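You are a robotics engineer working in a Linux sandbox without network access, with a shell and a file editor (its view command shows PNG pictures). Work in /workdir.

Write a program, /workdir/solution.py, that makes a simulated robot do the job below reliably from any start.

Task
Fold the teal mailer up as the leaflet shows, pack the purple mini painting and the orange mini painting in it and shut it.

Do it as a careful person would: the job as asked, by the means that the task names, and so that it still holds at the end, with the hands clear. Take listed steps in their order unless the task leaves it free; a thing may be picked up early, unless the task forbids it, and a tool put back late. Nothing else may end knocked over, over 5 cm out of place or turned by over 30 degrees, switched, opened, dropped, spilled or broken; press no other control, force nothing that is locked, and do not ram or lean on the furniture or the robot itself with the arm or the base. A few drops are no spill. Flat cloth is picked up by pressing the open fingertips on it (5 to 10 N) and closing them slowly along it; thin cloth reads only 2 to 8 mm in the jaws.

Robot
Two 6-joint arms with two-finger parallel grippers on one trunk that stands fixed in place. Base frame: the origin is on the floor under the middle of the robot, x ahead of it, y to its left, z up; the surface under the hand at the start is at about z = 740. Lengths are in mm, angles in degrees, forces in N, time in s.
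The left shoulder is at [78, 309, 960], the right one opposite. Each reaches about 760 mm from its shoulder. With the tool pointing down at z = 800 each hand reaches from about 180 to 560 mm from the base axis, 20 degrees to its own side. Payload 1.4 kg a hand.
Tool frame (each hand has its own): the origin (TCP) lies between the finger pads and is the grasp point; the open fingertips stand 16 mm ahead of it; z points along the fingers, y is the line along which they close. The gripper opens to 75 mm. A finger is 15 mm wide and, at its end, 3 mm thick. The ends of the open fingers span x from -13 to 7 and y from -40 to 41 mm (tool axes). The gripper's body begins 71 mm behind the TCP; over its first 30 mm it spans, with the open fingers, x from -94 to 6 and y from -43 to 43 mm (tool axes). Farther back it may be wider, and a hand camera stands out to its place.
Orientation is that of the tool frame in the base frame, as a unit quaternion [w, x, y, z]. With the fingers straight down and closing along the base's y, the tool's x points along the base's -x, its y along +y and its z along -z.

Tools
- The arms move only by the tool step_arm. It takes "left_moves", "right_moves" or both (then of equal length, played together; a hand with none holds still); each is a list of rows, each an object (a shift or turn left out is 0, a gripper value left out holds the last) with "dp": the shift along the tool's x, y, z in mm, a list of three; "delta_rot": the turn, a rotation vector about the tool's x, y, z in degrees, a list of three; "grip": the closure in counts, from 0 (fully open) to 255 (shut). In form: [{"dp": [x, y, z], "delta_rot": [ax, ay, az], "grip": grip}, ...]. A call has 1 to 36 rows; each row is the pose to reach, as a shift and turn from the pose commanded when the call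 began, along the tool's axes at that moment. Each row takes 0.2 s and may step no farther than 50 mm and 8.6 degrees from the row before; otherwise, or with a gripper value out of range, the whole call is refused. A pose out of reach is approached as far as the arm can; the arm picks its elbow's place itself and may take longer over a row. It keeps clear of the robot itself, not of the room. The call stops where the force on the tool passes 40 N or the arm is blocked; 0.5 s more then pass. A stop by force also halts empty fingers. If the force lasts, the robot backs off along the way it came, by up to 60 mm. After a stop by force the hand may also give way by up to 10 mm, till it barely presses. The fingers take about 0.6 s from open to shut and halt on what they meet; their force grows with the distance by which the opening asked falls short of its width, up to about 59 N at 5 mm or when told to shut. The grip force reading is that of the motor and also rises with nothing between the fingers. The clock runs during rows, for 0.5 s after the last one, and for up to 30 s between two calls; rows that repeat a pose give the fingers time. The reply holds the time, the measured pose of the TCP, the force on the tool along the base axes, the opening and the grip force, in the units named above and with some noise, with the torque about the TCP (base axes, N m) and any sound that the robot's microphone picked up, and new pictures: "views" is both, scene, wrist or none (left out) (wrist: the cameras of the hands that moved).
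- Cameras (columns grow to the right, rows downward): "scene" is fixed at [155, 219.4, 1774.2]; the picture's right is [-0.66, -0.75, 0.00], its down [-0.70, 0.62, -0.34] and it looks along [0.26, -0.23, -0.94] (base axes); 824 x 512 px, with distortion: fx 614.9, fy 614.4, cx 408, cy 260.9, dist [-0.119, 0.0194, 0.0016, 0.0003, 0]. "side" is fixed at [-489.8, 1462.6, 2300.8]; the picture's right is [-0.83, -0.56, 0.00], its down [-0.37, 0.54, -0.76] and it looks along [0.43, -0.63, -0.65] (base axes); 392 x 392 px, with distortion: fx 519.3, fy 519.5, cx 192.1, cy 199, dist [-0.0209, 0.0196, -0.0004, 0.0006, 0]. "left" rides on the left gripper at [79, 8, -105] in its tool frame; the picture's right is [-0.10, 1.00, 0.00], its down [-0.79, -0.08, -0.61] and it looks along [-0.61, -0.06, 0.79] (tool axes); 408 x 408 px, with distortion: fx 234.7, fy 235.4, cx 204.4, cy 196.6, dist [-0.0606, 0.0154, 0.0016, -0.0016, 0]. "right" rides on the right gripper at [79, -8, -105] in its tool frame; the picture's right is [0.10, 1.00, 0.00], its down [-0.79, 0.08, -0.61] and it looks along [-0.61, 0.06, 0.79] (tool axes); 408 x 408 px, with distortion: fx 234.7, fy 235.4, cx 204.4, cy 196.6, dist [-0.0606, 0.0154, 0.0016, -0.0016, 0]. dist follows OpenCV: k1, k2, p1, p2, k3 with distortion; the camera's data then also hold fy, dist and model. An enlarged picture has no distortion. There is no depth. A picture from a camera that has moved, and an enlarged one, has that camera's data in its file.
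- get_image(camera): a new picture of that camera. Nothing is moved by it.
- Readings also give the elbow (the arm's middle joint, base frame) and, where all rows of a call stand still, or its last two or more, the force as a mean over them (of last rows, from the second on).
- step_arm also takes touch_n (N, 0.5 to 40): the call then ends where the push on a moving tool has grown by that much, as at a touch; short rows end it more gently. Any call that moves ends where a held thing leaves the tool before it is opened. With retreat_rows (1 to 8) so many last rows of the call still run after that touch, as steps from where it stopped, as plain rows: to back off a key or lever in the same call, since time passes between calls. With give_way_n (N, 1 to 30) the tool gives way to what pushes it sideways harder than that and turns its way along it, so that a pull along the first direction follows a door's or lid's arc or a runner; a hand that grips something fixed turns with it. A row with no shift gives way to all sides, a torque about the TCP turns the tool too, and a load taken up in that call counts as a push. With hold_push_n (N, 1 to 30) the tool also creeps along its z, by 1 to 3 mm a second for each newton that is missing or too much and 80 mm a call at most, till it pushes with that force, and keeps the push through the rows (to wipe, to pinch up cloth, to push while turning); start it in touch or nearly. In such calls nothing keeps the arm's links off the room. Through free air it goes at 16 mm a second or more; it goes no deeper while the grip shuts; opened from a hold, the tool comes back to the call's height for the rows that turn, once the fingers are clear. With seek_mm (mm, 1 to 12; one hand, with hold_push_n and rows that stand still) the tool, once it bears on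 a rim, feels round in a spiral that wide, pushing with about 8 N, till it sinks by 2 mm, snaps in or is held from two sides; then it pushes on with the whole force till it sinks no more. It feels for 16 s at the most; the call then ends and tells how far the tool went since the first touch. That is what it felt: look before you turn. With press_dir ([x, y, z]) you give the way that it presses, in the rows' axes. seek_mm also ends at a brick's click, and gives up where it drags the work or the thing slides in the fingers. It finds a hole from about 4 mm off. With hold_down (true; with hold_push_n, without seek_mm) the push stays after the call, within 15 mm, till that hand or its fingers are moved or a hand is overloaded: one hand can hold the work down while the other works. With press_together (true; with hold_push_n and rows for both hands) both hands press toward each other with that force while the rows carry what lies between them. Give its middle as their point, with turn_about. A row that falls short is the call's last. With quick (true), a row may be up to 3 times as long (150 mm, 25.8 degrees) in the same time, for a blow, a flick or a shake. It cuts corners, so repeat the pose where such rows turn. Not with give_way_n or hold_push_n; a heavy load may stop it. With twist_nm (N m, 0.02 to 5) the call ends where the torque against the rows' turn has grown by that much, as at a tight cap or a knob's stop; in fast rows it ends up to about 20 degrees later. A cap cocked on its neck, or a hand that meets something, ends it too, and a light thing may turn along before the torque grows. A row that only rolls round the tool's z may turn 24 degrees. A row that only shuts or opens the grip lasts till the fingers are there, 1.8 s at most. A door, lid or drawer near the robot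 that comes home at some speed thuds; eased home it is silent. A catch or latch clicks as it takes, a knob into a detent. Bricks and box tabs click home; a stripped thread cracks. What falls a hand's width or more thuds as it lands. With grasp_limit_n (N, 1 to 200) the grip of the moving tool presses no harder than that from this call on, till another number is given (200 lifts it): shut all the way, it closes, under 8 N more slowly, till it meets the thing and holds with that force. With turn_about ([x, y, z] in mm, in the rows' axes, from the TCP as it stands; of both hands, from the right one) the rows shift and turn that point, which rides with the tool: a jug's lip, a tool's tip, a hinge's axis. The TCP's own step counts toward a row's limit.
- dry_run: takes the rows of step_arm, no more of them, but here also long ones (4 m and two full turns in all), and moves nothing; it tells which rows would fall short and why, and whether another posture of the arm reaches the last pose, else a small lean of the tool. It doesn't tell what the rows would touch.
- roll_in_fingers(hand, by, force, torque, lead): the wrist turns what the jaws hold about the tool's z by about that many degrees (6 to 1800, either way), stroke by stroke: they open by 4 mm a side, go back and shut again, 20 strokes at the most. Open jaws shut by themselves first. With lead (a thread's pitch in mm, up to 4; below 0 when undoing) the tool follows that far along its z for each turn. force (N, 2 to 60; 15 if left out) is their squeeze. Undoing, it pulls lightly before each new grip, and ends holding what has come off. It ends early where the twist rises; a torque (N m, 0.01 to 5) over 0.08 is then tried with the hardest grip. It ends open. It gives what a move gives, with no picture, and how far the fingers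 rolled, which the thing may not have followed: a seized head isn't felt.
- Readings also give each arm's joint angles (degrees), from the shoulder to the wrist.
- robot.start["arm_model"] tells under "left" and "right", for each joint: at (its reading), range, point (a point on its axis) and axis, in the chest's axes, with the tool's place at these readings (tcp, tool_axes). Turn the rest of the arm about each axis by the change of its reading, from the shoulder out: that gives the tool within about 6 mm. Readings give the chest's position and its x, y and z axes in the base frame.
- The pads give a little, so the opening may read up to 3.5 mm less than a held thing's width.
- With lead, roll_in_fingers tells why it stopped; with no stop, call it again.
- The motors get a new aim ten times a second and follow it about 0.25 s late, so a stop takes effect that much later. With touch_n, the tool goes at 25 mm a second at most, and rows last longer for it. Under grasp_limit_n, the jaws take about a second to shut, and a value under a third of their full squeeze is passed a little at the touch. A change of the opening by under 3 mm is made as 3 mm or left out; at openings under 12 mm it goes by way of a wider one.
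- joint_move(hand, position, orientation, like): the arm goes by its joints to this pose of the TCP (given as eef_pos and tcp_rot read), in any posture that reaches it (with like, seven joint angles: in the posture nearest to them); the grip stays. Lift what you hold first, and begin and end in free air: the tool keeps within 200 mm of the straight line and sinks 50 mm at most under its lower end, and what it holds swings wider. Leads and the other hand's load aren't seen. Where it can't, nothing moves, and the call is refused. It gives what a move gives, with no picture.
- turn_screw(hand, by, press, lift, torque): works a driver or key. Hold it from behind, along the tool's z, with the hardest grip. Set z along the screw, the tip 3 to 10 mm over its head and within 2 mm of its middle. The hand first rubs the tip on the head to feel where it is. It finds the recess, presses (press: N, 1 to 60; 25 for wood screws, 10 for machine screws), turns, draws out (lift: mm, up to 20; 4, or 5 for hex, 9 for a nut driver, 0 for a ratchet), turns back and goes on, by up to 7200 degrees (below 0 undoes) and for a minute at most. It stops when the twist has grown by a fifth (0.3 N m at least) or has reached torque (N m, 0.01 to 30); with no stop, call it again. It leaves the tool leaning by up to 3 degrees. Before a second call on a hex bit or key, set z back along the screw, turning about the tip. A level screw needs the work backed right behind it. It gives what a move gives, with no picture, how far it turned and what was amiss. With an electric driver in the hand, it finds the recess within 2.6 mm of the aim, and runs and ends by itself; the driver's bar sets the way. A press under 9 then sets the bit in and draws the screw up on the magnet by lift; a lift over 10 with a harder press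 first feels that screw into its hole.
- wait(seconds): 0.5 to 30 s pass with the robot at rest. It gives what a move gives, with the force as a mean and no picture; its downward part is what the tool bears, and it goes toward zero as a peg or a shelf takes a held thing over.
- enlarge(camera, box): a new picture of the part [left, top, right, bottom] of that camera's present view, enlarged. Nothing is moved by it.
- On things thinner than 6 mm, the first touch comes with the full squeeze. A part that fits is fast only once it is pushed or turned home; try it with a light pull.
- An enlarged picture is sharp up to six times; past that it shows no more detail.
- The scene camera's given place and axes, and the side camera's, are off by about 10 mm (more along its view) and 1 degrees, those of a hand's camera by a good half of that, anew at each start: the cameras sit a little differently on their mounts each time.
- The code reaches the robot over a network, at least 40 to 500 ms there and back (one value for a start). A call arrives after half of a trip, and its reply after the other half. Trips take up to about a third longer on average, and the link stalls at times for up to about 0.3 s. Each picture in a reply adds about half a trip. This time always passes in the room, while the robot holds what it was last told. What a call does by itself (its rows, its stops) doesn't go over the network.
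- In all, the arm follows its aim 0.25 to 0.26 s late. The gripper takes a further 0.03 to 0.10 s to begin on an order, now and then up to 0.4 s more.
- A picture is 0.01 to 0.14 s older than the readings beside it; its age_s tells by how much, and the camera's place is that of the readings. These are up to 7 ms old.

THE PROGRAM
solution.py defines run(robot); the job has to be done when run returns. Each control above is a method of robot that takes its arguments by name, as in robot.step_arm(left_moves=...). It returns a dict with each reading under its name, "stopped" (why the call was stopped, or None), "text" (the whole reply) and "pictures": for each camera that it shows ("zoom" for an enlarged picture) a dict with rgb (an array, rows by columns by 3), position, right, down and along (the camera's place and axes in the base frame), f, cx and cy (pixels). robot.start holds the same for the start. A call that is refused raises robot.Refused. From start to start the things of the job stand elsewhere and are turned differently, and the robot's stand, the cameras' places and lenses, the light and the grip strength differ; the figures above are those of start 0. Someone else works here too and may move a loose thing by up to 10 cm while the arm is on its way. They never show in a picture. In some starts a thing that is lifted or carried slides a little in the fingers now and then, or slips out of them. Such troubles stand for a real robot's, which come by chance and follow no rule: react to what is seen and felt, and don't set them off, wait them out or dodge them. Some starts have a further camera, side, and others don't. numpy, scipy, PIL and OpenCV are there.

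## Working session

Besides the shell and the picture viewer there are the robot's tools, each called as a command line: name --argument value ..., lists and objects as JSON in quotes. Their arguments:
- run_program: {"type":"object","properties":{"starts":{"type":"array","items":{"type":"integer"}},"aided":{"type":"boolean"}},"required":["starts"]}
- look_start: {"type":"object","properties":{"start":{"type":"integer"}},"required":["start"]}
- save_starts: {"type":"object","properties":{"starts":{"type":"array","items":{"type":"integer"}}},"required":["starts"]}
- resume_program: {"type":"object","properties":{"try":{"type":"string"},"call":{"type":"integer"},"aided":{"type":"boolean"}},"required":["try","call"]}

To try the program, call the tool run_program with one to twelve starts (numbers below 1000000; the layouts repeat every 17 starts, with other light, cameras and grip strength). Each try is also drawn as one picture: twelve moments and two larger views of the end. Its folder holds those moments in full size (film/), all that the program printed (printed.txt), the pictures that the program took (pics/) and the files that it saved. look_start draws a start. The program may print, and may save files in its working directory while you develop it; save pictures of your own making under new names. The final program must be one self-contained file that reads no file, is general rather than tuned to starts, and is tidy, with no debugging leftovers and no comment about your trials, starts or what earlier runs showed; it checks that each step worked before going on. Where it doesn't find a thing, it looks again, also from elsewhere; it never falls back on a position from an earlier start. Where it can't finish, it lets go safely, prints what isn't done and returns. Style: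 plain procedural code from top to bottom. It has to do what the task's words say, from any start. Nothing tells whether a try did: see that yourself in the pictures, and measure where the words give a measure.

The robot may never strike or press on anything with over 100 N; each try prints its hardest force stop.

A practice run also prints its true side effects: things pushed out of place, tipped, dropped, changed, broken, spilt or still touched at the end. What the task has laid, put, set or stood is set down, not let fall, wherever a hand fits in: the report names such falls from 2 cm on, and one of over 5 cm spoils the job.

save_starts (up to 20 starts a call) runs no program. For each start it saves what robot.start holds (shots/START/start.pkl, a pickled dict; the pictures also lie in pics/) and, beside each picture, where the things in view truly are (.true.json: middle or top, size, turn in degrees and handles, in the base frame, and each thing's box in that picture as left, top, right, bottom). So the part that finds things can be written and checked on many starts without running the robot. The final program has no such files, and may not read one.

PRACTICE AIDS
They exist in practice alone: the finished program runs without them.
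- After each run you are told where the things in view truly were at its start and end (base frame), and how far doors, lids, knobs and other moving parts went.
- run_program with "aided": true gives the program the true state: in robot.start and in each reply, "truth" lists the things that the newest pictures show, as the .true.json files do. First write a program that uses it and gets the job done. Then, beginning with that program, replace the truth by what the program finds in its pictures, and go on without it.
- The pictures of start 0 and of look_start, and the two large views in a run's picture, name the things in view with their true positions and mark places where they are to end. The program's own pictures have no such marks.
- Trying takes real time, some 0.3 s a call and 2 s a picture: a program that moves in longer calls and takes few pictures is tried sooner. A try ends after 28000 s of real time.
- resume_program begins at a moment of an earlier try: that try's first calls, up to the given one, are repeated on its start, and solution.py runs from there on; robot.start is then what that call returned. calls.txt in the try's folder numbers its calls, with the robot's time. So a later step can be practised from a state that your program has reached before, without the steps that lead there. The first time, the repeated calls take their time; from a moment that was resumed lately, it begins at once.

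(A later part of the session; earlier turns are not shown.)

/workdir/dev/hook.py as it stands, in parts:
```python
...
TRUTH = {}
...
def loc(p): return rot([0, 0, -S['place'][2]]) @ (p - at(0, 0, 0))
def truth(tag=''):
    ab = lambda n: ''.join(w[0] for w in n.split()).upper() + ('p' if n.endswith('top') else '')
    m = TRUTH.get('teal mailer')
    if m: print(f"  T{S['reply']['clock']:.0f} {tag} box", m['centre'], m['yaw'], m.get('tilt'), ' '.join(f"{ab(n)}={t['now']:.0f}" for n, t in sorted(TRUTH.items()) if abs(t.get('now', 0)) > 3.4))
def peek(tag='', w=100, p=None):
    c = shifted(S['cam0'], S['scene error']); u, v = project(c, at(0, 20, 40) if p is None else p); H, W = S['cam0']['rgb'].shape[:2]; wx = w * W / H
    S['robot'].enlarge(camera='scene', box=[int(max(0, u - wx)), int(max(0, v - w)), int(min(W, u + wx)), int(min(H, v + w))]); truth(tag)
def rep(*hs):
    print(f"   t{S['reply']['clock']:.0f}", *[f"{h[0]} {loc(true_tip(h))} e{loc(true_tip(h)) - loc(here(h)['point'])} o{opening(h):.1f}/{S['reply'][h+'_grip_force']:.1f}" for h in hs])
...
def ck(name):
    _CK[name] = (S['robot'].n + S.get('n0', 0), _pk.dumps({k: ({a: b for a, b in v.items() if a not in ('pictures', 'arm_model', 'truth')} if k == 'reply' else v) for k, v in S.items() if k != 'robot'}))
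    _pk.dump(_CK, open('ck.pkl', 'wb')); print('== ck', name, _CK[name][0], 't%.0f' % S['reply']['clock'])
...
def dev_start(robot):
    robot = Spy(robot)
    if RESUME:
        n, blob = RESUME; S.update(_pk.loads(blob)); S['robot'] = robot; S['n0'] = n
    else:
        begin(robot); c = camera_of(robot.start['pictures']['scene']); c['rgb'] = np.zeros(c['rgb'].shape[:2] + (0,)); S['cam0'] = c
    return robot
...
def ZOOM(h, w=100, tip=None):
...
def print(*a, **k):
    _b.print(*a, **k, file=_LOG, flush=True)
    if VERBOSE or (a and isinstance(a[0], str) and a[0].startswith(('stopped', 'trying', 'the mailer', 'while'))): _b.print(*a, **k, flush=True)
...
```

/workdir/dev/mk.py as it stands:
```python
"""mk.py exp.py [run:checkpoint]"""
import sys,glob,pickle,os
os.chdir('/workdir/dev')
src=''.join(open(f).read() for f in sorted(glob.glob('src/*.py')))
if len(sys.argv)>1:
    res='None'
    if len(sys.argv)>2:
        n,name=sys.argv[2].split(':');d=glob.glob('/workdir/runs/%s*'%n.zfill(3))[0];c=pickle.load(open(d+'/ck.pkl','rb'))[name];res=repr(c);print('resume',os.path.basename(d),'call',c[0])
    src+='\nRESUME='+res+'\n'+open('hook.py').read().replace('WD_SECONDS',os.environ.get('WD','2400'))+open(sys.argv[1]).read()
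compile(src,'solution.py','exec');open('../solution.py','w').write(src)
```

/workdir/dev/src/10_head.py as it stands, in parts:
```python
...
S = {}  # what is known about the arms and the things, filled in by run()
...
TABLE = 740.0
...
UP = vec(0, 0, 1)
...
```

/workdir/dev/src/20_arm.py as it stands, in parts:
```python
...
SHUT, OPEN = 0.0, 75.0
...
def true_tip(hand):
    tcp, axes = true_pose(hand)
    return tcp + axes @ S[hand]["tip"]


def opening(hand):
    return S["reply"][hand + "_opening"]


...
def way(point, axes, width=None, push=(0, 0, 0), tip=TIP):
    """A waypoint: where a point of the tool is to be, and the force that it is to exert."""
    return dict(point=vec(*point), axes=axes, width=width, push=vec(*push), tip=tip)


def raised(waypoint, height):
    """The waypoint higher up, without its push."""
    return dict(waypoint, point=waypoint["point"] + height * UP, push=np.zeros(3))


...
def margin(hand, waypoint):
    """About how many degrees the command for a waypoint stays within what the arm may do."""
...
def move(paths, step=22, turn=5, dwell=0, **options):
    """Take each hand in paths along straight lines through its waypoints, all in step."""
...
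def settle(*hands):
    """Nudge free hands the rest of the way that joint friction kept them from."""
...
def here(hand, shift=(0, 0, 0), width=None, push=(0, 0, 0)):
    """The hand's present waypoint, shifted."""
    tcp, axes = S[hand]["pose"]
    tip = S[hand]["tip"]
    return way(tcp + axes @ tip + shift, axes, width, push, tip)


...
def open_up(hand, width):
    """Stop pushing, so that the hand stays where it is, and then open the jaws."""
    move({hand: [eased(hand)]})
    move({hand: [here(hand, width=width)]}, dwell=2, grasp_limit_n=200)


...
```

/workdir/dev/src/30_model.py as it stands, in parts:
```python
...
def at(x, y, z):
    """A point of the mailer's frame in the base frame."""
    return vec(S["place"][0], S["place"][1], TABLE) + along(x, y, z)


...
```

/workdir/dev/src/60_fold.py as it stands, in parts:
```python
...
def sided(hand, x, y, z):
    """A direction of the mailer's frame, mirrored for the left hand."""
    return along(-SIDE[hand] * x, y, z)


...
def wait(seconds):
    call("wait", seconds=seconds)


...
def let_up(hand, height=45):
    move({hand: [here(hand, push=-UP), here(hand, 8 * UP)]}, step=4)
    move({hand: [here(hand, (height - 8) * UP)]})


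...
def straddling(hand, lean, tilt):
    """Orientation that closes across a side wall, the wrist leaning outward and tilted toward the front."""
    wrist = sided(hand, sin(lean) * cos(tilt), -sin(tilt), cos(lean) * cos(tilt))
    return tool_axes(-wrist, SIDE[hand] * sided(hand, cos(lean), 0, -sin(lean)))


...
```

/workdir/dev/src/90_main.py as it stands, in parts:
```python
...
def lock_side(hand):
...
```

```bash
cd /workdir/dev; cat > x1.py <<'EOF'
VERBOSE=True; LAST=9
def T(tag,hand):
    S['robot'].get_image(camera='scene'); rep(hand); truth(tag)
def seat_tabs(hand, clicks):
    ck('seat')
    def squeeze(x, lean, width):
        return way(at(0, 0, 0) + sided(hand, x, -8, 21), straddling(hand, lean, 33), width)
    move({hand: [squeeze(79, 0, 20), squeeze(81, 4, 12)]}, turn=2, grasp_limit_n=25)
    T('a',hand)
    for lean, force in ((8, 25), (13, 32), (17, 40)):
        move({hand: [squeeze(83, lean, SHUT)]}, turn=2, dwell=3, grasp_limit_n=force)
        T('b',hand)
        move({hand: [squeeze(85, -3, SHUT)]}, turn=2, dwell=1)
        T('c',hand)
        if opening(hand) < 11:
            break
    ck('sq')
    wall = true_tip(hand)
    top = way(wall + sided(hand, -1, -12, TABLE + 67 - wall[2]), straddling(hand, 0, 26), SHUT)
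    open_up(hand, 24)
    T('open',hand)
    move({hand: [dict(raised(top, 14), width=24)]}, step=10)
    T('up',hand); peek('up')
    move({hand: [raised(top, 6)]}, dwell=2)
    settle(hand)
    T('over',hand); ZOOM(hand)
    move({hand: [top, dict(top, push=-7 * UP)]}, step=3, dwell=1)
    T('p7',hand); ZOOM(hand)
    raise SystemExit
def run(robot):
    dev_start(robot)
    try: lock_side('right')
    except SystemExit: pass
EOF
python3 mk.py x1.py 088_start26:s8
```

```text
resume 088_start26 call 513
```

resume_program --try "088_start26" --call 513 --aided true

```text
start 26: the program ran to its end; ended at 1208 s after 73 calls; force stops 0; side effects: gift box lid is still touched; gift box flap is still touched; gift box left dust is still touched; gift box right inner is still touched; picture: runs/089_start26/film.png
truly, at the start (base frame, mm): teal mailer middle [358.0, 193.0, 741.0], turned -69.0 degrees; purple mini painting middle [413.0, -178.0, 749.0], turned -68.0 degrees; teal mailer inside top [362.0, 195.0, 743.0], turned -69.0 degrees; orange mini painting middle [555.0, -48.0, 749.0], turned -26.0 degrees; teal mailer left outer wall middle [316.0, 305.0, 741.0], turned to -0.0 degrees (shut 90.0, open 0.0); teal mailer front wall middle [276.0, 162.0, 741.0], turned to 0.0 degrees (shut 90.0, open 0.0); teal mailer left front ear middle [238.0, 265.0, 741.0], turned to -0.0 degrees (shut 90.0, open 0.0); teal mailer left wall top middle [304.0, 338.0, 741.0], turned to 0.0 degrees (shut 90.0, open 0.0); teal mailer back wall middle [441.0, 224.0, 741.0], turned to -0.0 degrees (shut 90.0, open 0.0); teal mailer left back ear middle [401.0, 327.0, 741.0], turned to 0.0 degrees (shut 90.0, open 0.0); teal mailer left inner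 wall middle [292.0, 370.0, 741.0], turned to 0.0 degrees (shut 90.0, open 0.0); teal mailer right outer wall middle [401.0, 81.0, 741.0], turned to -0.0 degrees (shut 90.0, open 0.0); teal mailer right front ear middle [316.0, 60.0, 741.0], turned to -0.0 degrees (shut 90.0, open 0.0); teal mailer right back ear middle [478.0, 121.0, 741.0], turned to 0.0 degrees (shut 90.0, open 0.0); teal mailer lid middle [522.0, 255.0, 741.0], turned to -0.0 degrees (shut 90.0, open 0.0); teal mailer left lid wing middle [486.0, 349.0, 741.0], turned to 0.0 degrees (shut 90.0, open 0.0)
truly, at the end (base frame, mm): teal mailer middle [352.0, 15.0, 741.0], turned -92.0 degrees; purple mini painting middle [281.0, -337.0, 749.0], turned -1.0 degrees; teal mailer inside top [356.0, 15.0, 743.0], turned -92.0 degrees; orange mini painting middle [509.0, -336.0, 749.0], turned -1.0 degrees; teal mailer right inner wall middle [349.0, -80.0, 804.0], turned to 68.1 degrees (shut 90.0, open 0.0); teal mailer left lid wing middle [410.0, 113.0, 860.0], turned to -0.3 degrees (shut 90.0, open 0.0); teal mailer right front ear middle [313.0, -68.0, 775.0], turned to 93.8 degrees (shut 90.0, open 0.0); teal mailer right wall top middle [348.0, -111.0, 795.0], turned to 49.0 degrees (shut 90.0, open 0.0); teal mailer right outer wall middle [349.0, -93.0, 767.0], turned to 52.8 degrees (shut 90.0, open 0.0); teal mailer right back ear middle [382.0, -73.0, 773.0], turned to 85.1 degrees (shut 90.0, open 0.0); teal mailer right lid wing middle [404.0, -87.0, 860.0], turned to 1.4 degrees (shut 90.0, open 0.0); teal mailer lid middle [407.0, 13.0, 859.0], turned to 5.7 degrees (shut 90.0, open 0.0); teal mailer tuck flap middle [403.0, 13.0, 942.0], turned to -0.5 degrees (shut 90.0, open 0.0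); teal mailer front wall middle [291.0, 16.0, 772.0], turned to 81.3 degrees (shut 90.0, open 0.0); teal mailer back wall middle [410.0, 13.0, 773.0], turned to 87.7 degrees (shut 90.0, open 0.0); teal mailer left back ear middle [387.0, 98.0, 773.0], turned to 90.4 degrees (shut 90.0, open 0.0)
truly, parts that move: teal mailer left outer wall turns from 90 (shut) to 0 (open) degrees: -0 at the start, -0.1 to 6 on the way, 5.9 at the end; teal mailer front wall turns from 90 (shut) to 0 (open) degrees: 0 at the start, 0 to 136.2 on the way, 81.3 at the end; teal mailer left front ear turns from 90 (shut) to 0 (open) degrees: -0 at the start, -3.2 to 167.7 on the way, 97.7 at the end; teal mailer left wall top turns from 90 (shut) to 0 (open) degrees: 0 at the start, 0 to 2.9 on the way, 0.9 at the end; teal mailer back wall turns from 90 (shut) to 0 (open) degrees: -0 at the start, -0.2 to 102.3 on the way, 87.7 at the end; teal mailer left back ear turns from 90 (shut) to 0 (open) degrees: 0 at the start, -4.9 to 155.5 on the way, 90.4 at the end; teal mailer left inner wall turns from 90 (shut) to 0 (open) degrees: 0 at the start, 0 to 0 on the way, -0 at the end; teal mailer right outer wall turns from 90 (shut) to 0 (open) degrees: -0 at the start, -6.3 to 91.9 on the way, 52.8 at the end
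=84 RFE=91
  see [362.8  22.1 -90.6] {'front': 82, 'back': 80}
  T1124 seen box [363.0, 15.0, 741.0] -91.0 0 BW=80 FW=81 LBE=90 LFE=98 RBE=84 RFE=91
   t1148 l [-78.6  65.  150.8] e[ 0.2 -2.1 -4.1] o2.5/29.9
  T1148 tipped box [355.0, 18.0, 753.0] -92.0 7 BW=84 FW=81 LBE=90 LFE=98 LOW=6 RBE=84 RFE=91
[46:F1.0 e0,-0,1][58:F1.1 e1,1,1][70:F1.6 e2,1,-0][81:F2.3 e3,1,-1][93:F2.3 e0,0,-0][105:F2.6 e2,-2,-4][117:F2.6 e1,-0,-3][128:F2.5 e3,-3,-7][140:F2.4 e4,1,-6][152:F2.8 e5,1,-4]   t1169 r [ 62.9 -14.3  88. ] e[ 4.7  0.7 -3.6] o57.8/0.1
  T1169 passed box [355.0, 18.0, 741.0] -92.0 0 BW=84 FW=80 LBE=90 LFE=98 LOW=6 RBE=106 RFE=101 RIW=12 ROW=92 RWTp=36
[164:F1.9 e4,1,-0][176:F2.4 e3,1,0][188:F2.8 e2,2,2][200:F2.6 e-4,4,2][212:F2.5 e-0,3,1][223:F2.3 e2,1,-1][235:F2.0 e3,-0,-3][247:F1.6 e4,-2,-4][259:F1.6 e1,-2,-2]   t1184 r [ 68.3 -11.6  22.2] e[ 1.  -1.5 -2. ] o25.5/0.8
  T1184 rolled box [355.0, 18.0, 741.0] -91.0 0 BW=86 FW=82 LBE=90 LFE=98 LOW=6 L=7 RBE=89 RFE=89 RIW=88 ROW=89 RWTp=80
== ck seat 566 t1184
   t1186 r [ 82.6 -10.1  20.5] e[ 1.6 -2.1 -0.5] o12.7/4.8
  T1186 a box [356.0, 18.0, 741.0] -91.0 0 BW=87 FW=82 LBE=90 LFE=98 LOW=6 L=7 RBE=90 RFE=90 RIW=105 ROW=90 RWTp=70
   t1189 r [ 86.5 -11.6  20.4] e[ 3.5 -3.6 -0.6] o11.7/24.4
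  T1189 b box [354.0, 14.0, 742.0] -91.0 0 BW=87 FW=82 LBE=90 LFE=98 LOW=6 L=6 RBE=90 RFE=90 RIW=109 ROW=90 RWTp=69
   t1192 r [ 88.5 -11.6  19.9] e[ 3.5 -3.6 -1.1] o9.2/23.3
  T1192 c box [354.0, 14.0, 742.0] -90.0 0 BW=87 FW=83 LBE=90 LFE=98 LOW=6 L=6 RBE=90 RFE=90 RIW=109 ROW=90 RWTp=71
== ck sq 572 t1192
   t1195 r [ 87.7 -11.2  20.2] e[-0.7  0.3  0.3] o24.0/0.4
  T1195 open box [353.0, 14.0, 742.0] -91.0 0 BW=87 FW=82 LBE=90 LFE=98 LOW=6 L=6 RBE=89 RFE=89 RIW=102 ROW=89 RWTp=69
   t1198 r [ 90.8 -22.   81.1] e[3.3 1.6 0.1] o23.9/0.0
  T1198 up box [352.0, 15.0, 742.0] -92.0 0 BW=87 FW=81 LBE=90 LFE=98 LOW=6 L=6 RBE=85 RFE=87 RIW=64 ROW=52 RWTp=46
  T1198 up box [352.0, 15.0, 742.0] -92.0 0 BW=87 FW=81 LBE=90 LFE=98 LOW=6 L=6 RBE=85 RFE=87 RIW=64 ROW=52 RWTp=46
   t1203 r [ 87.6 -23.1  72.5] e[ 0.1  0.5 -0.5] o0.0/43.4
  T1203 over box [352.0, 15.0, 742.0] -92.0 0 BW=88 FW=81 LBE=90 LFE=98 LOW=6 L=6 RBE=84 RFE=87 RIW=67 ROW=50 RWTp=49
   t1203 r [ 87.6 -23.1  72.5] e[ 0.1  0.5 -0.5] o0.0/43.4
   t1206 r [ 82.6 -22.9  71. ] e[-4.8  0.7  4. ] o0.0/44.1
  T1206 p7 box [352.0, 15.0, 741.0] -92.0 0 BW=88 FW=81 LBE=90 LFE=98 LOW=6 L=6 RBE=85 RFE=94 RIW=68 ROW=53 RWTp=49
   t1206 r [ 82.6 -22.9  71. ] e[-4.8  0.7  4. ] o0.0/44.1
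```

```bash
cd /workdir/dev; cat > x1.py <<'EOF'
VERBOSE=True; LAST=9
def T(tag,hand):
    S['robot'].get_image(camera='scene'); rep(hand); 
    print('    ',tag, *['%s=%.1f'%(n,TRUTH['right '+n]['now']) for n in ('outer wall','wall top','inner wall')], TRUTH['teal mailer']['centre'], TRUTH['teal mailer'].get('tilt'), S['reply']['right_contact_force'])
def run(robot):
    dev_start(robot); hand='right'
    def squeeze(x, lean, width, down=0):
        return way(at(0, 0, 0) + sided(hand, x, -8, 21), straddling(hand, lean, 33), width, -down*UP)
    print([(l, round(margin(hand, squeeze(85,l,SHUT,10)),1)) for l in (0,-3,-6,-9,-12,-15,-20)])
    for down in (6,12,18,24):
        move({hand:[squeeze(85,-3,SHUT,down)]},dwell=1); T('down%d'%down,hand)
    for lean in (-6,-9,-12):
        if margin(hand, squeeze(85,lean,SHUT,10))>0:
            move({hand:[squeeze(85,lean,SHUT,15)]},dwell=1,turn=2); T('lean%d'%lean,hand)
EOF
python3 mk.py x1.py 089:sq
```

```text
resume 089_start26 call 572
```

resume_program --try "089_start26" --call 572 --aided true

```text
start 26: the program crashed; ended at 1199 s after 5 calls; force stops 0; side effects: gift box lid is still touched; gift box flap is still touched; gift box left dust is still touched; gift box right side is still touched; gift box right inner is still touched; picture: runs/090_start26/film.png
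truly, at the start (base frame, mm): teal mailer middle [358.0, 193.0, 741.0], turned -69.0 degrees; purple mini painting middle [413.0, -178.0, 749.0], turned -68.0 degrees; teal mailer inside top [362.0, 195.0, 743.0], turned -69.0 degrees; orange mini painting middle [555.0, -48.0, 749.0], turned -26.0 degrees; teal mailer left outer wall middle [316.0, 305.0, 741.0], turned to -0.0 degrees (shut 90.0, open 0.0); teal mailer front wall middle [276.0, 162.0, 741.0], turned to 0.0 degrees (shut 90.0, open 0.0); teal mailer left front ear middle [238.0, 265.0, 741.0], turned to -0.0 degrees (shut 90.0, open 0.0); teal mailer left wall top middle [304.0, 338.0, 741.0], turned to 0.0 degrees (shut 90.0, open 0.0); teal mailer back wall middle [441.0, 224.0, 741.0], turned to -0.0 degrees (shut 90.0, open 0.0); teal mailer left back ear middle [401.0, 327.0, 741.0], turned to 0.0 degrees (shut 90.0, open 0.0); teal mailer left inner wall middle [292.0, 370.0, 741.0], turned to 0.0 degrees (shut 90.0, open 0.0); teal mailer right outer wall middle [401.0, 81.0, 741.0], turned to -0.0 degrees (shut 90.0, open 0.0); teal mailer right front ear middle [316.0, 60.0, 741.0], turned to -0.0 degrees (shut 90.0, open 0.0); teal mailer right back ear middle [478.0, 121.0, 741.0], turned to 0.0 degrees (shut 90.0, open 0.0); teal mailer lid middle [522.0, 255.0, 741.0], turned to -0.0 degrees (shut 90.0, open 0.0); teal mailer left lid wing middle [486.0, 349.0, 741.0], turned to 0.0 degrees (shut 90.0, open 0.0)
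truly, at the end (base frame, mm): teal mailer middle [354.0, 14.0, 741.0], turned -90.0 degrees; purple mini painting middle [281.0, -337.0, 749.0], turned -1.0 degrees; teal mailer inside top [358.0, 14.0, 743.0], turned -90.0 degrees; orange mini painting middle [509.0, -336.0, 749.0], turned -1.0 degrees; teal mailer right inner wall middle [353.0, -68.0, 776.0], turned to 108.4 degrees (shut 90.0, open 0.0); teal mailer right outer wall middle [353.0, -75.0, 773.0], turned to 90.4 degrees (shut 90.0, open 0.0); teal mailer right front ear middle [317.0, -71.0, 775.0], turned to 90.0 degrees (shut 90.0, open 0.0); teal mailer right wall top middle [353.0, -71.0, 806.0], turned to 71.7 degrees (shut 90.0, open 0.0); teal mailer right back ear middle [386.0, -72.0, 773.0], turned to 90.0 degrees (shut 90.0, open 0.0); teal mailer left lid wing middle [411.0, 113.0, 860.0], turned to -0.4 degrees (shut 90.0, open 0.0); teal mailer lid middle [410.0, 13.0, 859.0], turned to 6.5 degrees (shut 90.0, open 0.0); teal mailer tuck flap middle [405.0, 13.0, 942.0], turned to -0.5 degrees (shut 90.0, open 0.0); teal mailer front wall middle [293.0, 14.0, 772.0], turned to 82.6 degrees (shut 90.0, open 0.0); teal mailer back wall middle [412.0, 13.0, 773.0], turned to 87.2 degrees (shut 90.0, open 0.0); teal mailer right lid wing middle [408.0, -87.0, 860.0], turned to 1.4 degrees (shut 90.0, open 0.0); teal mailer left back ear middle [387.0, 98.0, 773.0], turned to 90.4 degrees (shut 90.0, open 0.0)
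truly, parts that move: teal mailer left outer wall turns from 90 (shut) to 0 (open) degrees: -0 at the start, -0 to 6 on the way, 5.9 at the end; teal mailer front wall turns from 90 (shut) to 0 (open) degrees: 0 at the start, 0 to 92.4 on the way, 82.6 at the end; teal mailer left front ear turns from 90 (shut) to 0 (open) degrees: -0 at the start, -0 to 97.9 on the way, 97.7 at the end; teal mailer left wall top turns from 90 (shut) to 0 (open) degrees: 0 at the start, 0 to 0.9 on the way, 0.9 at the end; teal mailer back wall turns from 90 (shut) to 0 (open) degrees: -0 at the start, -0 to 92.4 on the way, 87.2 at the end; teal mailer left back ear turns from 90 (shut) to 0 (open) degrees: 0 at the start, 0 to 90.6 on the way, 90.4 at the end; teal mailer left inner wall turns from 90 (shut) to 0 (open) degrees: 0 at the start, 0 to 0 on the way, -0 at the end; teal mailer right outer wall turns from 90 (shut) to 0 (open) degrees: -0 at the start, -0 to 91.9 on the way, 90.4 at the end
[(0, np.float64(0.8)), (-3, np.float64(1.3)), (-6, np.float64(1.8)), (-9, np.float64(2.3)), (-12, np.float64(2.9)), (-15, np.float64(3.3)), (-20, np.float64(4.1))]
   t1194 r [ 87.7 -11.2  20.3] e[ 2.7 -3.2 -0.7] o9.2/23.9
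     down6 outer wall=90.4 wall top=71.5 inner wall=108.6 [354.0, 14.0, 741.0] 0 [-3.3, -4.0, 7.4]
   t1197 r [ 87.4 -11.4  20.5] e[ 2.4 -3.4 -0.5] o9.2/24.0
     down12 outer wall=90.4 wall top=71.6 inner wall=108.5 [354.0, 14.0, 741.0] 0 [-1.6, -3.2, 15.5]
  >> right hand out of reach, approached as far as the arm can: row 1 (row 1: the arm would meet the robot's body; short by 4.0 mm and 1.0 degrees)
Traceback (most recent call last):
  File "solution.py", line 2040, in run
    move({hand:[squeeze(85,-3,SHUT,down)]},dwell=1); T('down%d'%down,hand)
    ~~~~^^^^^^^^^^^^^^^^^^^^^^^^^^^^^^^^^^^^^^^^^^^
  File "solution.py", line 284, in move
    send({hand: own + own[-1:] * dwell for hand, own in rows.items()}, **options)
    ~~~~^^^^^^^^^^^^^^^^^^^^^^^^^^^^^^^^^^^^^^^^^^^^^^^^^^^^^^^^^^^^^^^^^^^^^^^^^
  File "solution.py", line 256, in send
    raise Trouble("a move was cut short: %s" % (reply["stopped"] or "out of reach"))
<run_path>.Trouble: a move was cut short: out of reach
```

```bash
cd /workdir/dev; cat > x1.py <<'EOF'
VERBOSE=True; LAST=9
def T(tag,hand):
    S['robot'].get_image(camera='scene'); rep(hand); 
    print('    ',tag, *['%s=%.1f'%(n,TRUTH['right '+n]['now']) for n in ('outer wall','wall top','inner wall')], TRUTH['teal mailer']['centre'], TRUTH['teal mailer'].get('tilt'), S['reply']['right_contact_force'])
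def run(robot):
    dev_start(robot); hand='right'
    def squeeze(x, lean, width, down=0):
        return way(at(0, 0, 0) + sided(hand, x, -8, 21), straddling(hand, lean, 33), width, -down*UP)
    for lean in (-6,-10,-14,-18,-22):
        move({hand:[squeeze(86,lean,SHUT,8)]},dwell=1,turn=2); T('lean%d'%lean,hand)
        if S['clicks']: break
    ZOOM(hand); peek('x',70)
EOF
python3 mk.py x1.py 089:sq
```

```text
resume 089_start26 call 572
```

resume_program --try "089_start26" --call 572 --aided true

```text
start 26: the program ran to its end; ended at 1201 s after 8 calls; force stops 0; side effects: gift box lid is still touched; gift box flap is still touched; gift box left dust is still touched; gift box right side is still touched; gift box right inner is still touched; picture: runs/091_start26/film.png
truly, at the start (base frame, mm): teal mailer middle [358.0, 193.0, 741.0], turned -69.0 degrees; purple mini painting middle [413.0, -178.0, 749.0], turned -68.0 degrees; teal mailer inside top [362.0, 195.0, 743.0], turned -69.0 degrees; orange mini painting middle [555.0, -48.0, 749.0], turned -26.0 degrees; teal mailer left outer wall middle [316.0, 305.0, 741.0], turned to -0.0 degrees (shut 90.0, open 0.0); teal mailer front wall middle [276.0, 162.0, 741.0], turned to 0.0 degrees (shut 90.0, open 0.0); teal mailer left front ear middle [238.0, 265.0, 741.0], turned to -0.0 degrees (shut 90.0, open 0.0); teal mailer left wall top middle [304.0, 338.0, 741.0], turned to 0.0 degrees (shut 90.0, open 0.0); teal mailer back wall middle [441.0, 224.0, 741.0], turned to -0.0 degrees (shut 90.0, open 0.0); teal mailer left back ear middle [401.0, 327.0, 741.0], turned to 0.0 degrees (shut 90.0, open 0.0); teal mailer left inner wall middle [292.0, 370.0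, 741.0], turned to 0.0 degrees (shut 90.0, open 0.0); teal mailer right outer wall middle [401.0, 81.0, 741.0], turned to -0.0 degrees (shut 90.0, open 0.0); teal mailer right front ear middle [316.0, 60.0, 741.0], turned to -0.0 degrees (shut 90.0, open 0.0); teal mailer right back ear middle [478.0, 121.0, 741.0], turned to 0.0 degrees (shut 90.0, open 0.0); teal mailer lid middle [522.0, 255.0, 741.0], turned to -0.0 degrees (shut 90.0, open 0.0); teal mailer left lid wing middle [486.0, 349.0, 741.0], turned to 0.0 degrees (shut 90.0, open 0.0)
truly, at the end (base frame, mm): teal mailer middle [354.0, 16.0, 741.0], turned -91.0 degrees; purple mini painting middle [281.0, -337.0, 749.0], turned -1.0 degrees; teal mailer inside top [358.0, 16.0, 743.0], turned -91.0 degrees; orange mini painting middle [509.0, -336.0, 749.0], turned -1.0 degrees; teal mailer right outer wall middle [352.0, -72.0, 773.0], turned to 90.4 degrees (shut 90.0, open 0.0); teal mailer right inner wall middle [353.0, -66.0, 775.0], turned to 100.9 degrees (shut 90.0, open 0.0); teal mailer right front ear middle [317.0, -69.0, 774.0], turned to 90.0 degrees (shut 90.0, open 0.0); teal mailer right wall top middle [353.0, -69.0, 805.0], turned to 79.5 degrees (shut 90.0, open 0.0); teal mailer right back ear middle [385.0, -70.0, 773.0], turned to 90.0 degrees (shut 90.0, open 0.0); teal mailer left lid wing middle [412.0, 115.0, 860.0], turned to -0.4 degrees (shut 90.0, open 0.0); teal mailer lid middle [410.0, 15.0, 859.0], turned to 6.4 degrees (shut 90.0, open 0.0); teal mailer tuck flap middle [405.0, 15.0, 942.0], turned to -0.5 degrees (shut 90.0, open 0.0); teal mailer front wall middle [294.0, 17.0, 772.0], turned to 83.1 degrees (shut 90.0, open 0.0); teal mailer back wall middle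 [412.0, 15.0, 773.0], turned to 87.3 degrees (shut 90.0, open 0.0); teal mailer right lid wing middle [408.0, -86.0, 860.0], turned to 1.4 degrees (shut 90.0, open 0.0); teal mailer left back ear middle [389.0, 100.0, 773.0], turned to 90.4 degrees (shut 90.0, open 0.0)
truly, parts that move: teal mailer left outer wall turns from 90 (shut) to 0 (open) degrees: -0 at the start, -0 to -0 on the way, -0 at the end; teal mailer front wall turns from 90 (shut) to 0 (open) degrees: 0 at the start, 0 to 83.1 on the way, 83.1 at the end; teal mailer left front ear turns from 90 (shut) to 0 (open) degrees: -0 at the start, -0 to -0 on the way, -0 at the end; teal mailer left wall top turns from 90 (shut) to 0 (open) degrees: 0 at the start, 0 to 0 on the way, 0 at the end; teal mailer back wall turns from 90 (shut) to 0 (open) degrees: -0 at the start, -0 to 87.3 on the way, 87.3 at the end; teal mailer left back ear turns from 90 (shut) to 0 (open) degrees: 0 at the start, 0 to 90.4 on the way, 90.4 at the end; teal mailer left inner wall turns from 90 (shut) to 0 (open) degrees: 0 at the start, 0 to 0 on the way, 0 at the end; teal mailer right outer wall turns from 90 (shut) to 0 (open) degrees: -0 at the start, -0 to 90.4 on the way, 90.4 at the end
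   t1195 r [ 87.5 -11.5  20.4] e[ 1.5 -3.5 -0.6] o10.1/28.9
     lean-6 outer wall=90.4 wall top=73.7 inner wall=106.5 [354.0, 14.0, 741.0] 0 [-3.3, -7.1, 9.6]
   t1197 r [ 87.4 -11.9  20.3] e[ 1.4 -3.9 -0.7] o13.0/23.7
     lean-10 outer wall=90.4 wall top=77.8 inner wall=102.5 [354.0, 15.0, 741.0] 0 [-2.8, -7.0, 12.3]
  >> heard: click, click
   t1199 r [ 88.9 -12.3  20. ] e[ 2.9 -4.3 -1. ] o16.5/28.0
     lean-14 outer wall=90.4 wall top=79.5 inner wall=100.9 [354.0, 16.0, 741.0] 0 [-3.9, -8.7, 11.7]
   t1199 r [ 88.9 -12.3  20. ] e[ 2.9 -4.3 -1. ] o16.5/28.0
  T1199 x box [354.0, 16.0, 741.0] -91.0 0 BW=87 FW=83 LBE=90 L=6 RBE=90 RFE=90 RIW=101 ROW=90 RWTp=80
```

```bash
cd /workdir/dev; cat > x1.py <<'EOF'
VERBOSE=True; LAST=9
def T(tag,hand):
    S['robot'].get_image(camera='scene'); rep(hand); 
    print('    ',tag, *['%s=%.1f'%(n,TRUTH['right '+n]['now']) for n in ('outer wall','wall top','inner wall')], TRUTH['teal mailer']['centre'], TRUTH['teal mailer'].get('tilt'), S['reply']['right_contact_force'])
def run(robot):
    dev_start(robot); hand='right'
    def squeeze(x, lean, width, down=0):
        return way(at(0, 0, 0) + sided(hand, x, -8, 21), straddling(hand, lean, 33), width, -down*UP)
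    for lean in (-14,):
        move({hand:[squeeze(86,lean,SHUT,8)]},dwell=1,turn=2); T('lean%d'%lean,hand)
        if S['clicks']: break
    for k in range(2):
        move({hand:[squeeze(86,-14,24)]},dwell=1,grasp_limit_n=200); T('open',hand)
        move({hand:[squeeze(86,4,24)]}); T('back',hand)
        move({hand:[squeeze(86,4,SHUT)]},dwell=3,grasp_limit_n=25); T('shut',hand)
        move({hand:[squeeze(86,-12,SHUT,8)]},dwell=1,turn=2); T('rock',hand)
    open_up(hand,24); T('open',hand)
    move({hand:[here(hand,70*UP)]}); wait(5); T('away',hand)
EOF
python3 mk.py x1.py 089:sq
```

```text
resume 089_start26 call 572
```

resume_program --try "089_start26" --call 572 --aided true

```text
start 26: the program ran to its end; ended at 1231 s after 24 calls; force stops 0; side effects: gift box lid is still touched; gift box flap is still touched; gift box left dust is still touched; picture: runs/092_start26/film.png
truly, at the start (base frame, mm): teal mailer middle [358.0, 193.0, 741.0], turned -69.0 degrees; purple mini painting middle [413.0, -178.0, 749.0], turned -68.0 degrees; teal mailer inside top [362.0, 195.0, 743.0], turned -69.0 degrees; orange mini painting middle [555.0, -48.0, 749.0], turned -26.0 degrees; teal mailer left outer wall middle [316.0, 305.0, 741.0], turned to -0.0 degrees (shut 90.0, open 0.0); teal mailer front wall middle [276.0, 162.0, 741.0], turned to 0.0 degrees (shut 90.0, open 0.0); teal mailer left front ear middle [238.0, 265.0, 741.0], turned to -0.0 degrees (shut 90.0, open 0.0); teal mailer left wall top middle [304.0, 338.0, 741.0], turned to 0.0 degrees (shut 90.0, open 0.0); teal mailer back wall middle [441.0, 224.0, 741.0], turned to -0.0 degrees (shut 90.0, open 0.0); teal mailer left back ear middle [401.0,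 327.0, 741.0], turned to 0.0 degrees (shut 90.0, open 0.0); teal mailer left inner wall middle [292.0, 370.0, 741.0], turned to 0.0 degrees (shut 90.0, open 0.0); teal mailer right outer wall middle [401.0, 81.0, 741.0], turned to -0.0 degrees (shut 90.0, open 0.0); teal mailer right front ear middle [316.0, 60.0, 741.0], turned to -0.0 degrees (shut 90.0, open 0.0); teal mailer right back ear middle [478.0, 121.0, 741.0], turned to 0.0 degrees (shut 90.0, open 0.0); teal mailer lid middle [522.0, 255.0, 741.0], turned to -0.0 degrees (shut 90.0, open 0.0); teal mailer left lid wing middle [486.0, 349.0, 741.0], turned to 0.0 degrees (shut 90.0, open 0.0)
truly, at the end (base frame, mm): teal mailer middle [354.0, 17.0, 741.0], turned -91.0 degrees; purple mini painting middle [281.0, -337.0, 749.0], turned -1.0 degrees; teal mailer inside top [358.0, 16.0, 743.0], turned -91.0 degrees; orange mini painting middle [509.0, -336.0, 749.0], turned -1.0 degrees; teal mailer right wall top middle [352.0, -69.0, 805.0], turned to 78.9 degrees (shut 90.0, open 0.0); teal mailer left lid wing middle [411.0, 115.0, 860.0], turned to -0.4 degrees (shut 90.0, open 0.0); teal mailer right lid wing middle [405.0, -85.0, 860.0], turned to 1.4 degrees (shut 90.0, open 0.0); teal mailer right inner wall middle [352.0, -65.0, 775.0], turned to 100.3 degrees (shut 90.0, open 0.0); teal mailer right outer wall middle [352.0, -72.0, 773.0], turned to 89.6 degrees (shut 90.0, open 0.0); teal mailer right front ear middle [319.0, -68.0, 773.0], turned to 89.5 degrees (shut 90.0, open 0.0); teal mailer right back ear middle [384.0, -69.0, 772.0], turned to 89.5 degrees (shut 90.0, open 0.0); teal mailer lid middle [409.0, 15.0, 859.0], turned to 4.8 degrees (shut 90.0, open 0.0); teal mailer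 tuck flap middle [404.0, 15.0, 942.0], turned to -0.5 degrees (shut 90.0, open 0.0); teal mailer front wall middle [296.0, 18.0, 773.0], turned to 87.9 degrees (shut 90.0, open 0.0); teal mailer back wall middle [411.0, 15.0, 773.0], turned to 88.7 degrees (shut 90.0, open 0.0); teal mailer left back ear middle [388.0, 100.0, 772.0], turned to 90.4 degrees (shut 90.0, open 0.0)
truly, parts that move: teal mailer left outer wall turns from 90 (shut) to 0 (open) degrees: -0 at the start, -0 to -0 on the way, -0 at the end; teal mailer front wall turns from 90 (shut) to 0 (open) degrees: 0 at the start, 0 to 87.9 on the way, 87.9 at the end; teal mailer left front ear turns from 90 (shut) to 0 (open) degrees: -0 at the start, -0 to -0 on the way, -0 at the end; teal mailer left wall top turns from 90 (shut) to 0 (open) degrees: 0 at the start, 0 to 0 on the way, 0 at the end; teal mailer back wall turns from 90 (shut) to 0 (open) degrees: -0 at the start, -0 to 88.7 on the way, 88.7 at the end; teal mailer left back ear turns from 90 (shut) to 0 (open) degrees: 0 at the start, 0 to 90.4 on the way, 90.4 at the end; teal mailer left inner wall turns from 90 (shut) to 0 (open) degrees: 0 at the start, 0 to 0 on the way, 0 at the end; teal mailer right outer wall turns from 90 (shut) to 0 (open) degrees: -0 at the start, -0 to 90.4 on the way, 89.6 at the end
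   t1195 r [ 86.  -11.6  20.3] e[ 0.  -3.6 -0.7] o15.7/24.2
     lean-14 outer wall=90.4 wall top=78.8 inner wall=101.6 [355.0, 18.0, 742.0] 0 [-3.3, -7.9, 10.8]
   t1198 r [ 89.3 -11.4  13.2] e[ 3.3 -3.4 -7.8] o23.6/0.4
     open outer wall=89.7 wall top=74.6 inner wall=104.5 [355.0, 18.0, 741.0] 0 [-0.5, -1.9, -0.5]
   t1200 r [88.9 -7.5 20.7] e[ 2.9  0.5 -0.3] o23.6/0.1
     back outer wall=89.7 wall top=74.6 inner wall=104.5 [355.0, 18.0, 741.0] 0 [1.9, 3.8, -2.5]
   t1203 r [84.9 -8.  21.1] e[-1.1 -0.   0.1] o10.4/26.4
     shut outer wall=89.7 wall top=75.4 inner wall=104.6 [355.0, 16.0, 742.0] 0 [2.2, 4.9, 0.5]
  >> heard: click, click
   t1206 r [86.1 -9.1 21.4] e[ 0.1 -1.1  0.4] o14.0/23.2
     rock outer wall=90.4 wall top=79.8 inner wall=100.5 [355.0, 17.0, 741.0] 0 [-3.0, -7.9, 12.0]
   t1209 r [89.9 -9.1 17.3] e[ 3.9 -1.1 -3.7] o24.0/0.1
     open outer wall=89.7 wall top=78.5 inner wall=100.8 [355.0, 17.0, 742.0] 0 [-1.3, -2.3, 0.3]
   t1211 r [89.2 -7.1 20.9] e[ 3.2  0.9 -0.1] o24.0/0.1
     back outer wall=89.7 wall top=78.5 inner wall=100.8 [355.0, 17.0, 742.0] 0 [1.7, 3.0, -1.0]
   t1214 r [85.5 -7.3 21.5] e[-0.5  0.7  0.5] o10.4/23.6
     shut outer wall=89.6 wall top=78.9 inner wall=101.1 [354.0, 16.0, 741.0] 0 [2.8, 4.1, 0.3]
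   t1218 r [86.8 -8.8 21.7] e[ 0.8 -0.8  0.7] o14.1/23.9
     rock outer wall=90.4 wall top=80.1 inner wall=100.3 [354.0, 17.0, 741.0] 0 [-3.3, -7.5, 11.6]
   t1222 r [89.5 -7.6 23.2] e[2.6 1.2 1.5] o24.2/0.0
     open outer wall=89.6 wall top=79.0 inner wall=100.2 [354.0, 17.0, 742.0] 0 [0.2, -0.2, -0.1]
   t1230 r [89.2 -5.5 91. ] e[ 2.3  3.4 -0.6] o24.2/0.0
     away outer wall=89.6 wall top=78.9 inner wall=100.3 [354.0, 17.0, 741.0] 0 [0.0, -0.5, -1.5]
```

```bash
cd /workdir/dev; cat > x1.py <<'EOF'
VERBOSE=True; LAST=9
def T(tag,hand):
    S['robot'].get_image(camera='scene'); print(tag, loc(true_tip(hand)), opening(hand), *['%.1f'%(TRUTH['right '+n]['now']) for n in ('outer wall','wall top','inner wall')], TRUTH['teal mailer']['centre'], S['reply']['right_contact_force'])
def run(robot):
    dev_start(robot); hand='right'
    def squeeze(x, lean, width, down=0):
        return way(at(0, 0, 0) + sided(hand, x, -8, 21), straddling(hand, lean, 33), width, -down*UP)
    for lean in (-8,-13,-18):
        move({hand:[squeeze(86,lean,SHUT,8)]},dwell=1,turn=2,grasp_limit_n=40); T('lean%d'%lean,hand)
    for k in range(1):
        open_up(hand,24); T('open',hand)
        move({hand:[squeeze(86,3,24)]}); 
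        move({hand:[squeeze(86,3,SHUT)]},dwell=3,grasp_limit_n=40); T('shut',hand)
        move({hand:[squeeze(86,-14,SHUT,8)]},dwell=1,turn=2); T('rock',hand)
    move({hand:[squeeze(86,0,SHUT,4)]},dwell=1,turn=2); T('level',hand)
    wall = true_tip(hand)
    top = way(wall + sided(hand, -1, -12, TABLE + 67 - wall[2]), straddling(hand, 0, 26), SHUT)
    open_up(hand,24); T('open',hand)
    move({hand: [dict(raised(top, 14), width=24)]}, step=10)
    move({hand: [raised(top, 6)]}, dwell=2)
    settle(hand)
    for f in (7,12,17,22):
        move({hand: [dict(top, push=-f * UP)]}, step=3, dwell=1); T('p%d'%f,hand)
    let_up(hand); wait(5); T('away',hand)
EOF
python3 mk.py x1.py 089:sq
```

```text
resume 089_start26 call 572
```

resume_program --try "089_start26" --call 572 --aided true

```text
start 26: the program crashed; ended at 1236 s after 31 calls; force stops 0; side effects: gift box lid is still touched; gift box flap is still touched; gift box left dust is still touched; gift box right roll is still touched; picture: runs/093_start26/film.png
truly, at the start (base frame, mm): teal mailer middle [358.0, 193.0, 741.0], turned -69.0 degrees; purple mini painting middle [413.0, -178.0, 749.0], turned -68.0 degrees; teal mailer inside top [362.0, 195.0, 743.0], turned -69.0 degrees; orange mini painting middle [555.0, -48.0, 749.0], turned -26.0 degrees; teal mailer left outer wall middle [316.0, 305.0, 741.0], turned to -0.0 degrees (shut 90.0, open 0.0); teal mailer front wall middle [276.0, 162.0, 741.0], turned to 0.0 degrees (shut 90.0, open 0.0); teal mailer left front ear middle [238.0, 265.0, 741.0], turned to -0.0 degrees (shut 90.0, open 0.0); teal mailer left wall top middle [304.0, 338.0, 741.0], turned to 0.0 degrees (shut 90.0, open 0.0); teal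 mailer back wall middle [441.0, 224.0, 741.0], turned to -0.0 degrees (shut 90.0, open 0.0); teal mailer left back ear middle [401.0, 327.0, 741.0], turned to 0.0 degrees (shut 90.0, open 0.0); teal mailer left inner wall middle [292.0, 370.0, 741.0], turned to 0.0 degrees (shut 90.0, open 0.0); teal mailer right outer wall middle [401.0, 81.0, 741.0], turned to -0.0 degrees (shut 90.0, open 0.0); teal mailer right front ear middle [316.0, 60.0, 741.0], turned to -0.0 degrees (shut 90.0, open 0.0); teal mailer right back ear middle [478.0, 121.0, 741.0], turned to 0.0 degrees (shut 90.0, open 0.0); teal mailer lid middle [522.0, 255.0, 741.0], turned to -0.0 degrees (shut 90.0, open 0.0); teal mailer left lid wing middle [486.0, 349.0, 741.0], turned to 0.0 degrees (shut 90.0, open 0.0)
truly, at the end (base frame, mm): teal mailer middle [357.0, 19.0, 741.0], turned -91.0 degrees; purple mini painting middle [281.0, -337.0, 749.0], turned -1.0 degrees; teal mailer inside top [361.0, 19.0, 743.0], turned -91.0 degrees; orange mini painting middle [509.0, -336.0, 749.0], turned -1.0 degrees; teal mailer right wall top middle [355.0, -65.0, 805.0], turned to 85.5 degrees (shut 90.0, open 0.0); teal mailer left lid wing middle [413.0, 118.0, 860.0], turned to 0.1 degrees (shut 90.0, open 0.0); teal mailer right front ear middle [323.0, -65.0, 773.0], turned to 90.0 degrees (shut 90.0, open 0.0); teal mailer right inner wall middle [355.0, -62.0, 774.0], turned to 94.9 degrees (shut 90.0, open 0.0); teal mailer right outer wall middle [355.0, -69.0, 773.0], turned to 90.4 degrees (shut 90.0, open 0.0); teal mailer right back ear middle [387.0, -67.0, 772.0], turned to 90.0 degrees (shut 90.0, open 0.0); teal mailer right lid wing middle [408.0, -82.0, 860.0], turned to 1.4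 degrees (shut 90.0, open 0.0); teal mailer lid middle [411.0, 18.0, 859.0], turned to 4.6 degrees (shut 90.0, open 0.0); teal mailer tuck flap middle [405.0, 18.0, 942.0], turned to -0.5 degrees (shut 90.0, open 0.0); teal mailer front wall middle [300.0, 20.0, 773.0], turned to 88.0 degrees (shut 90.0, open 0.0); teal mailer back wall middle [414.0, 18.0, 773.0], turned to 89.3 degrees (shut 90.0, open 0.0); teal mailer left back ear middle [391.0, 103.0, 772.0], turned to 90.4 degrees (shut 90.0, open 0.0)
truly, parts that move: teal mailer left outer wall turns from 90 (shut) to 0 (open) degrees: -0 at the start, -0 to -0 on the way, -0 at the end; teal mailer front wall turns from 90 (shut) to 0 (open) degrees: 0 at the start, 0 to 88 on the way, 88 at the end; teal mailer left front ear turns from 90 (shut) to 0 (open) degrees: -0 at the start, -0 to -0 on the way, -0 at the end; teal mailer left wall top turns from 90 (shut) to 0 (open) degrees: 0 at the start, 0 to 0 on the way, 0 at the end; teal mailer back wall turns from 90 (shut) to 0 (open) degrees: -0 at the start, -0 to 89.3 on the way, 89.3 at the end; teal mailer left back ear turns from 90 (shut) to 0 (open) degrees: 0 at the start, 0 to 90.4 on the way, 90.4 at the end; teal mailer left inner wall turns from 90 (shut) to 0 (open) degrees: 0 at the start, 0 to 0 on the way, 0 at the end; teal mailer right outer wall turns from 90 (shut) to 0 (open) degrees: -0 at the start, -0 to 90.4 on the way, 90.4 at the end
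lean-8 [ 83.9 -11.7  20.7] 10.3 90.4 74.3 105.9 [355.0, 18.0, 742.0] [-3.6, -8.1, 10.3]
  >> heard: click, click
lean-13 [ 83.3 -10.8  20.2] 14.1 90.4 79.9 100.5 [356.0, 20.0, 742.0] [-5.9, -10.8, 12.3]
lean-18 [ 84.4 -12.3  20. ] 18.1 90.4 81.0 99.4 [356.0, 21.0, 742.0] [-4.4, -8.7, 10.3]
open [ 85.7 -13.5  19.5] 24.4 89.6 79.2 100.0 [357.0, 20.0, 742.0] [0.0, -1.2, 1.5]
shut [84.7 -7.4 22.6] 9.7 89.7 79.1 101.2 [357.0, 17.0, 742.0] [2.7, 4.8, 0.1]
rock [84.  -8.5 22.4] 14.8 90.4 81.8 98.6 [357.0, 20.0, 742.0] [-7.6, -11.5, 12.4]
level [81.7 -7.5 20.8] 8.9 89.7 81.5 98.9 [357.0, 20.0, 741.0] [0.8, 4.6, 0.9]
open [83.5 -6.9 21.1] 23.8 89.6 80.5 98.8 [357.0, 19.0, 741.0] [-1.0, -1.7, 1.1]
p7 [ 82.2 -20.4  69.8] 0.0 90.1 80.5 98.8 [357.0, 19.0, 741.0] [-2.2, -0.2, 11.5]
p12 [ 81.4 -20.4  69.7] 0.0 90.4 80.5 98.8 [357.0, 19.0, 741.0] [-2.1, -1.2, 16.0]
p17 [ 80.8 -20.7  69.4] 0.0 90.4 84.3 96.1 [357.0, 19.0, 741.0] [-2.2, -0.9, 23.1]
  >> right hand out of reach, approached as far as the arm can: row 4 (row 4: the arm would meet the robot's body; short by 3.0 mm and 1.0 degrees)
Traceback (most recent call last):
  File "solution.py", line 2052, in run
    move({hand: [dict(top, push=-f * UP)]}, step=3, dwell=1); T('p%d'%f,hand)
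    ~~~~^^^^^^^^^^^^^^^^^^^^^^^^^^^^^^^^^^^^^^^^^^^^^^^^^^^^
  File "solution.py", line 284, in move
    send({hand: own + own[-1:] * dwell for hand, own in rows.items()}, **options)
    ~~~~^^^^^^^^^^^^^^^^^^^^^^^^^^^^^^^^^^^^^^^^^^^^^^^^^^^^^^^^^^^^^^^^^^^^^^^^^
  File "solution.py", line 256, in send
    raise Trouble("a move was cut short: %s" % (reply["stopped"] or "out of reach"))
<run_path>.Trouble: a move was cut short: out of reach
```

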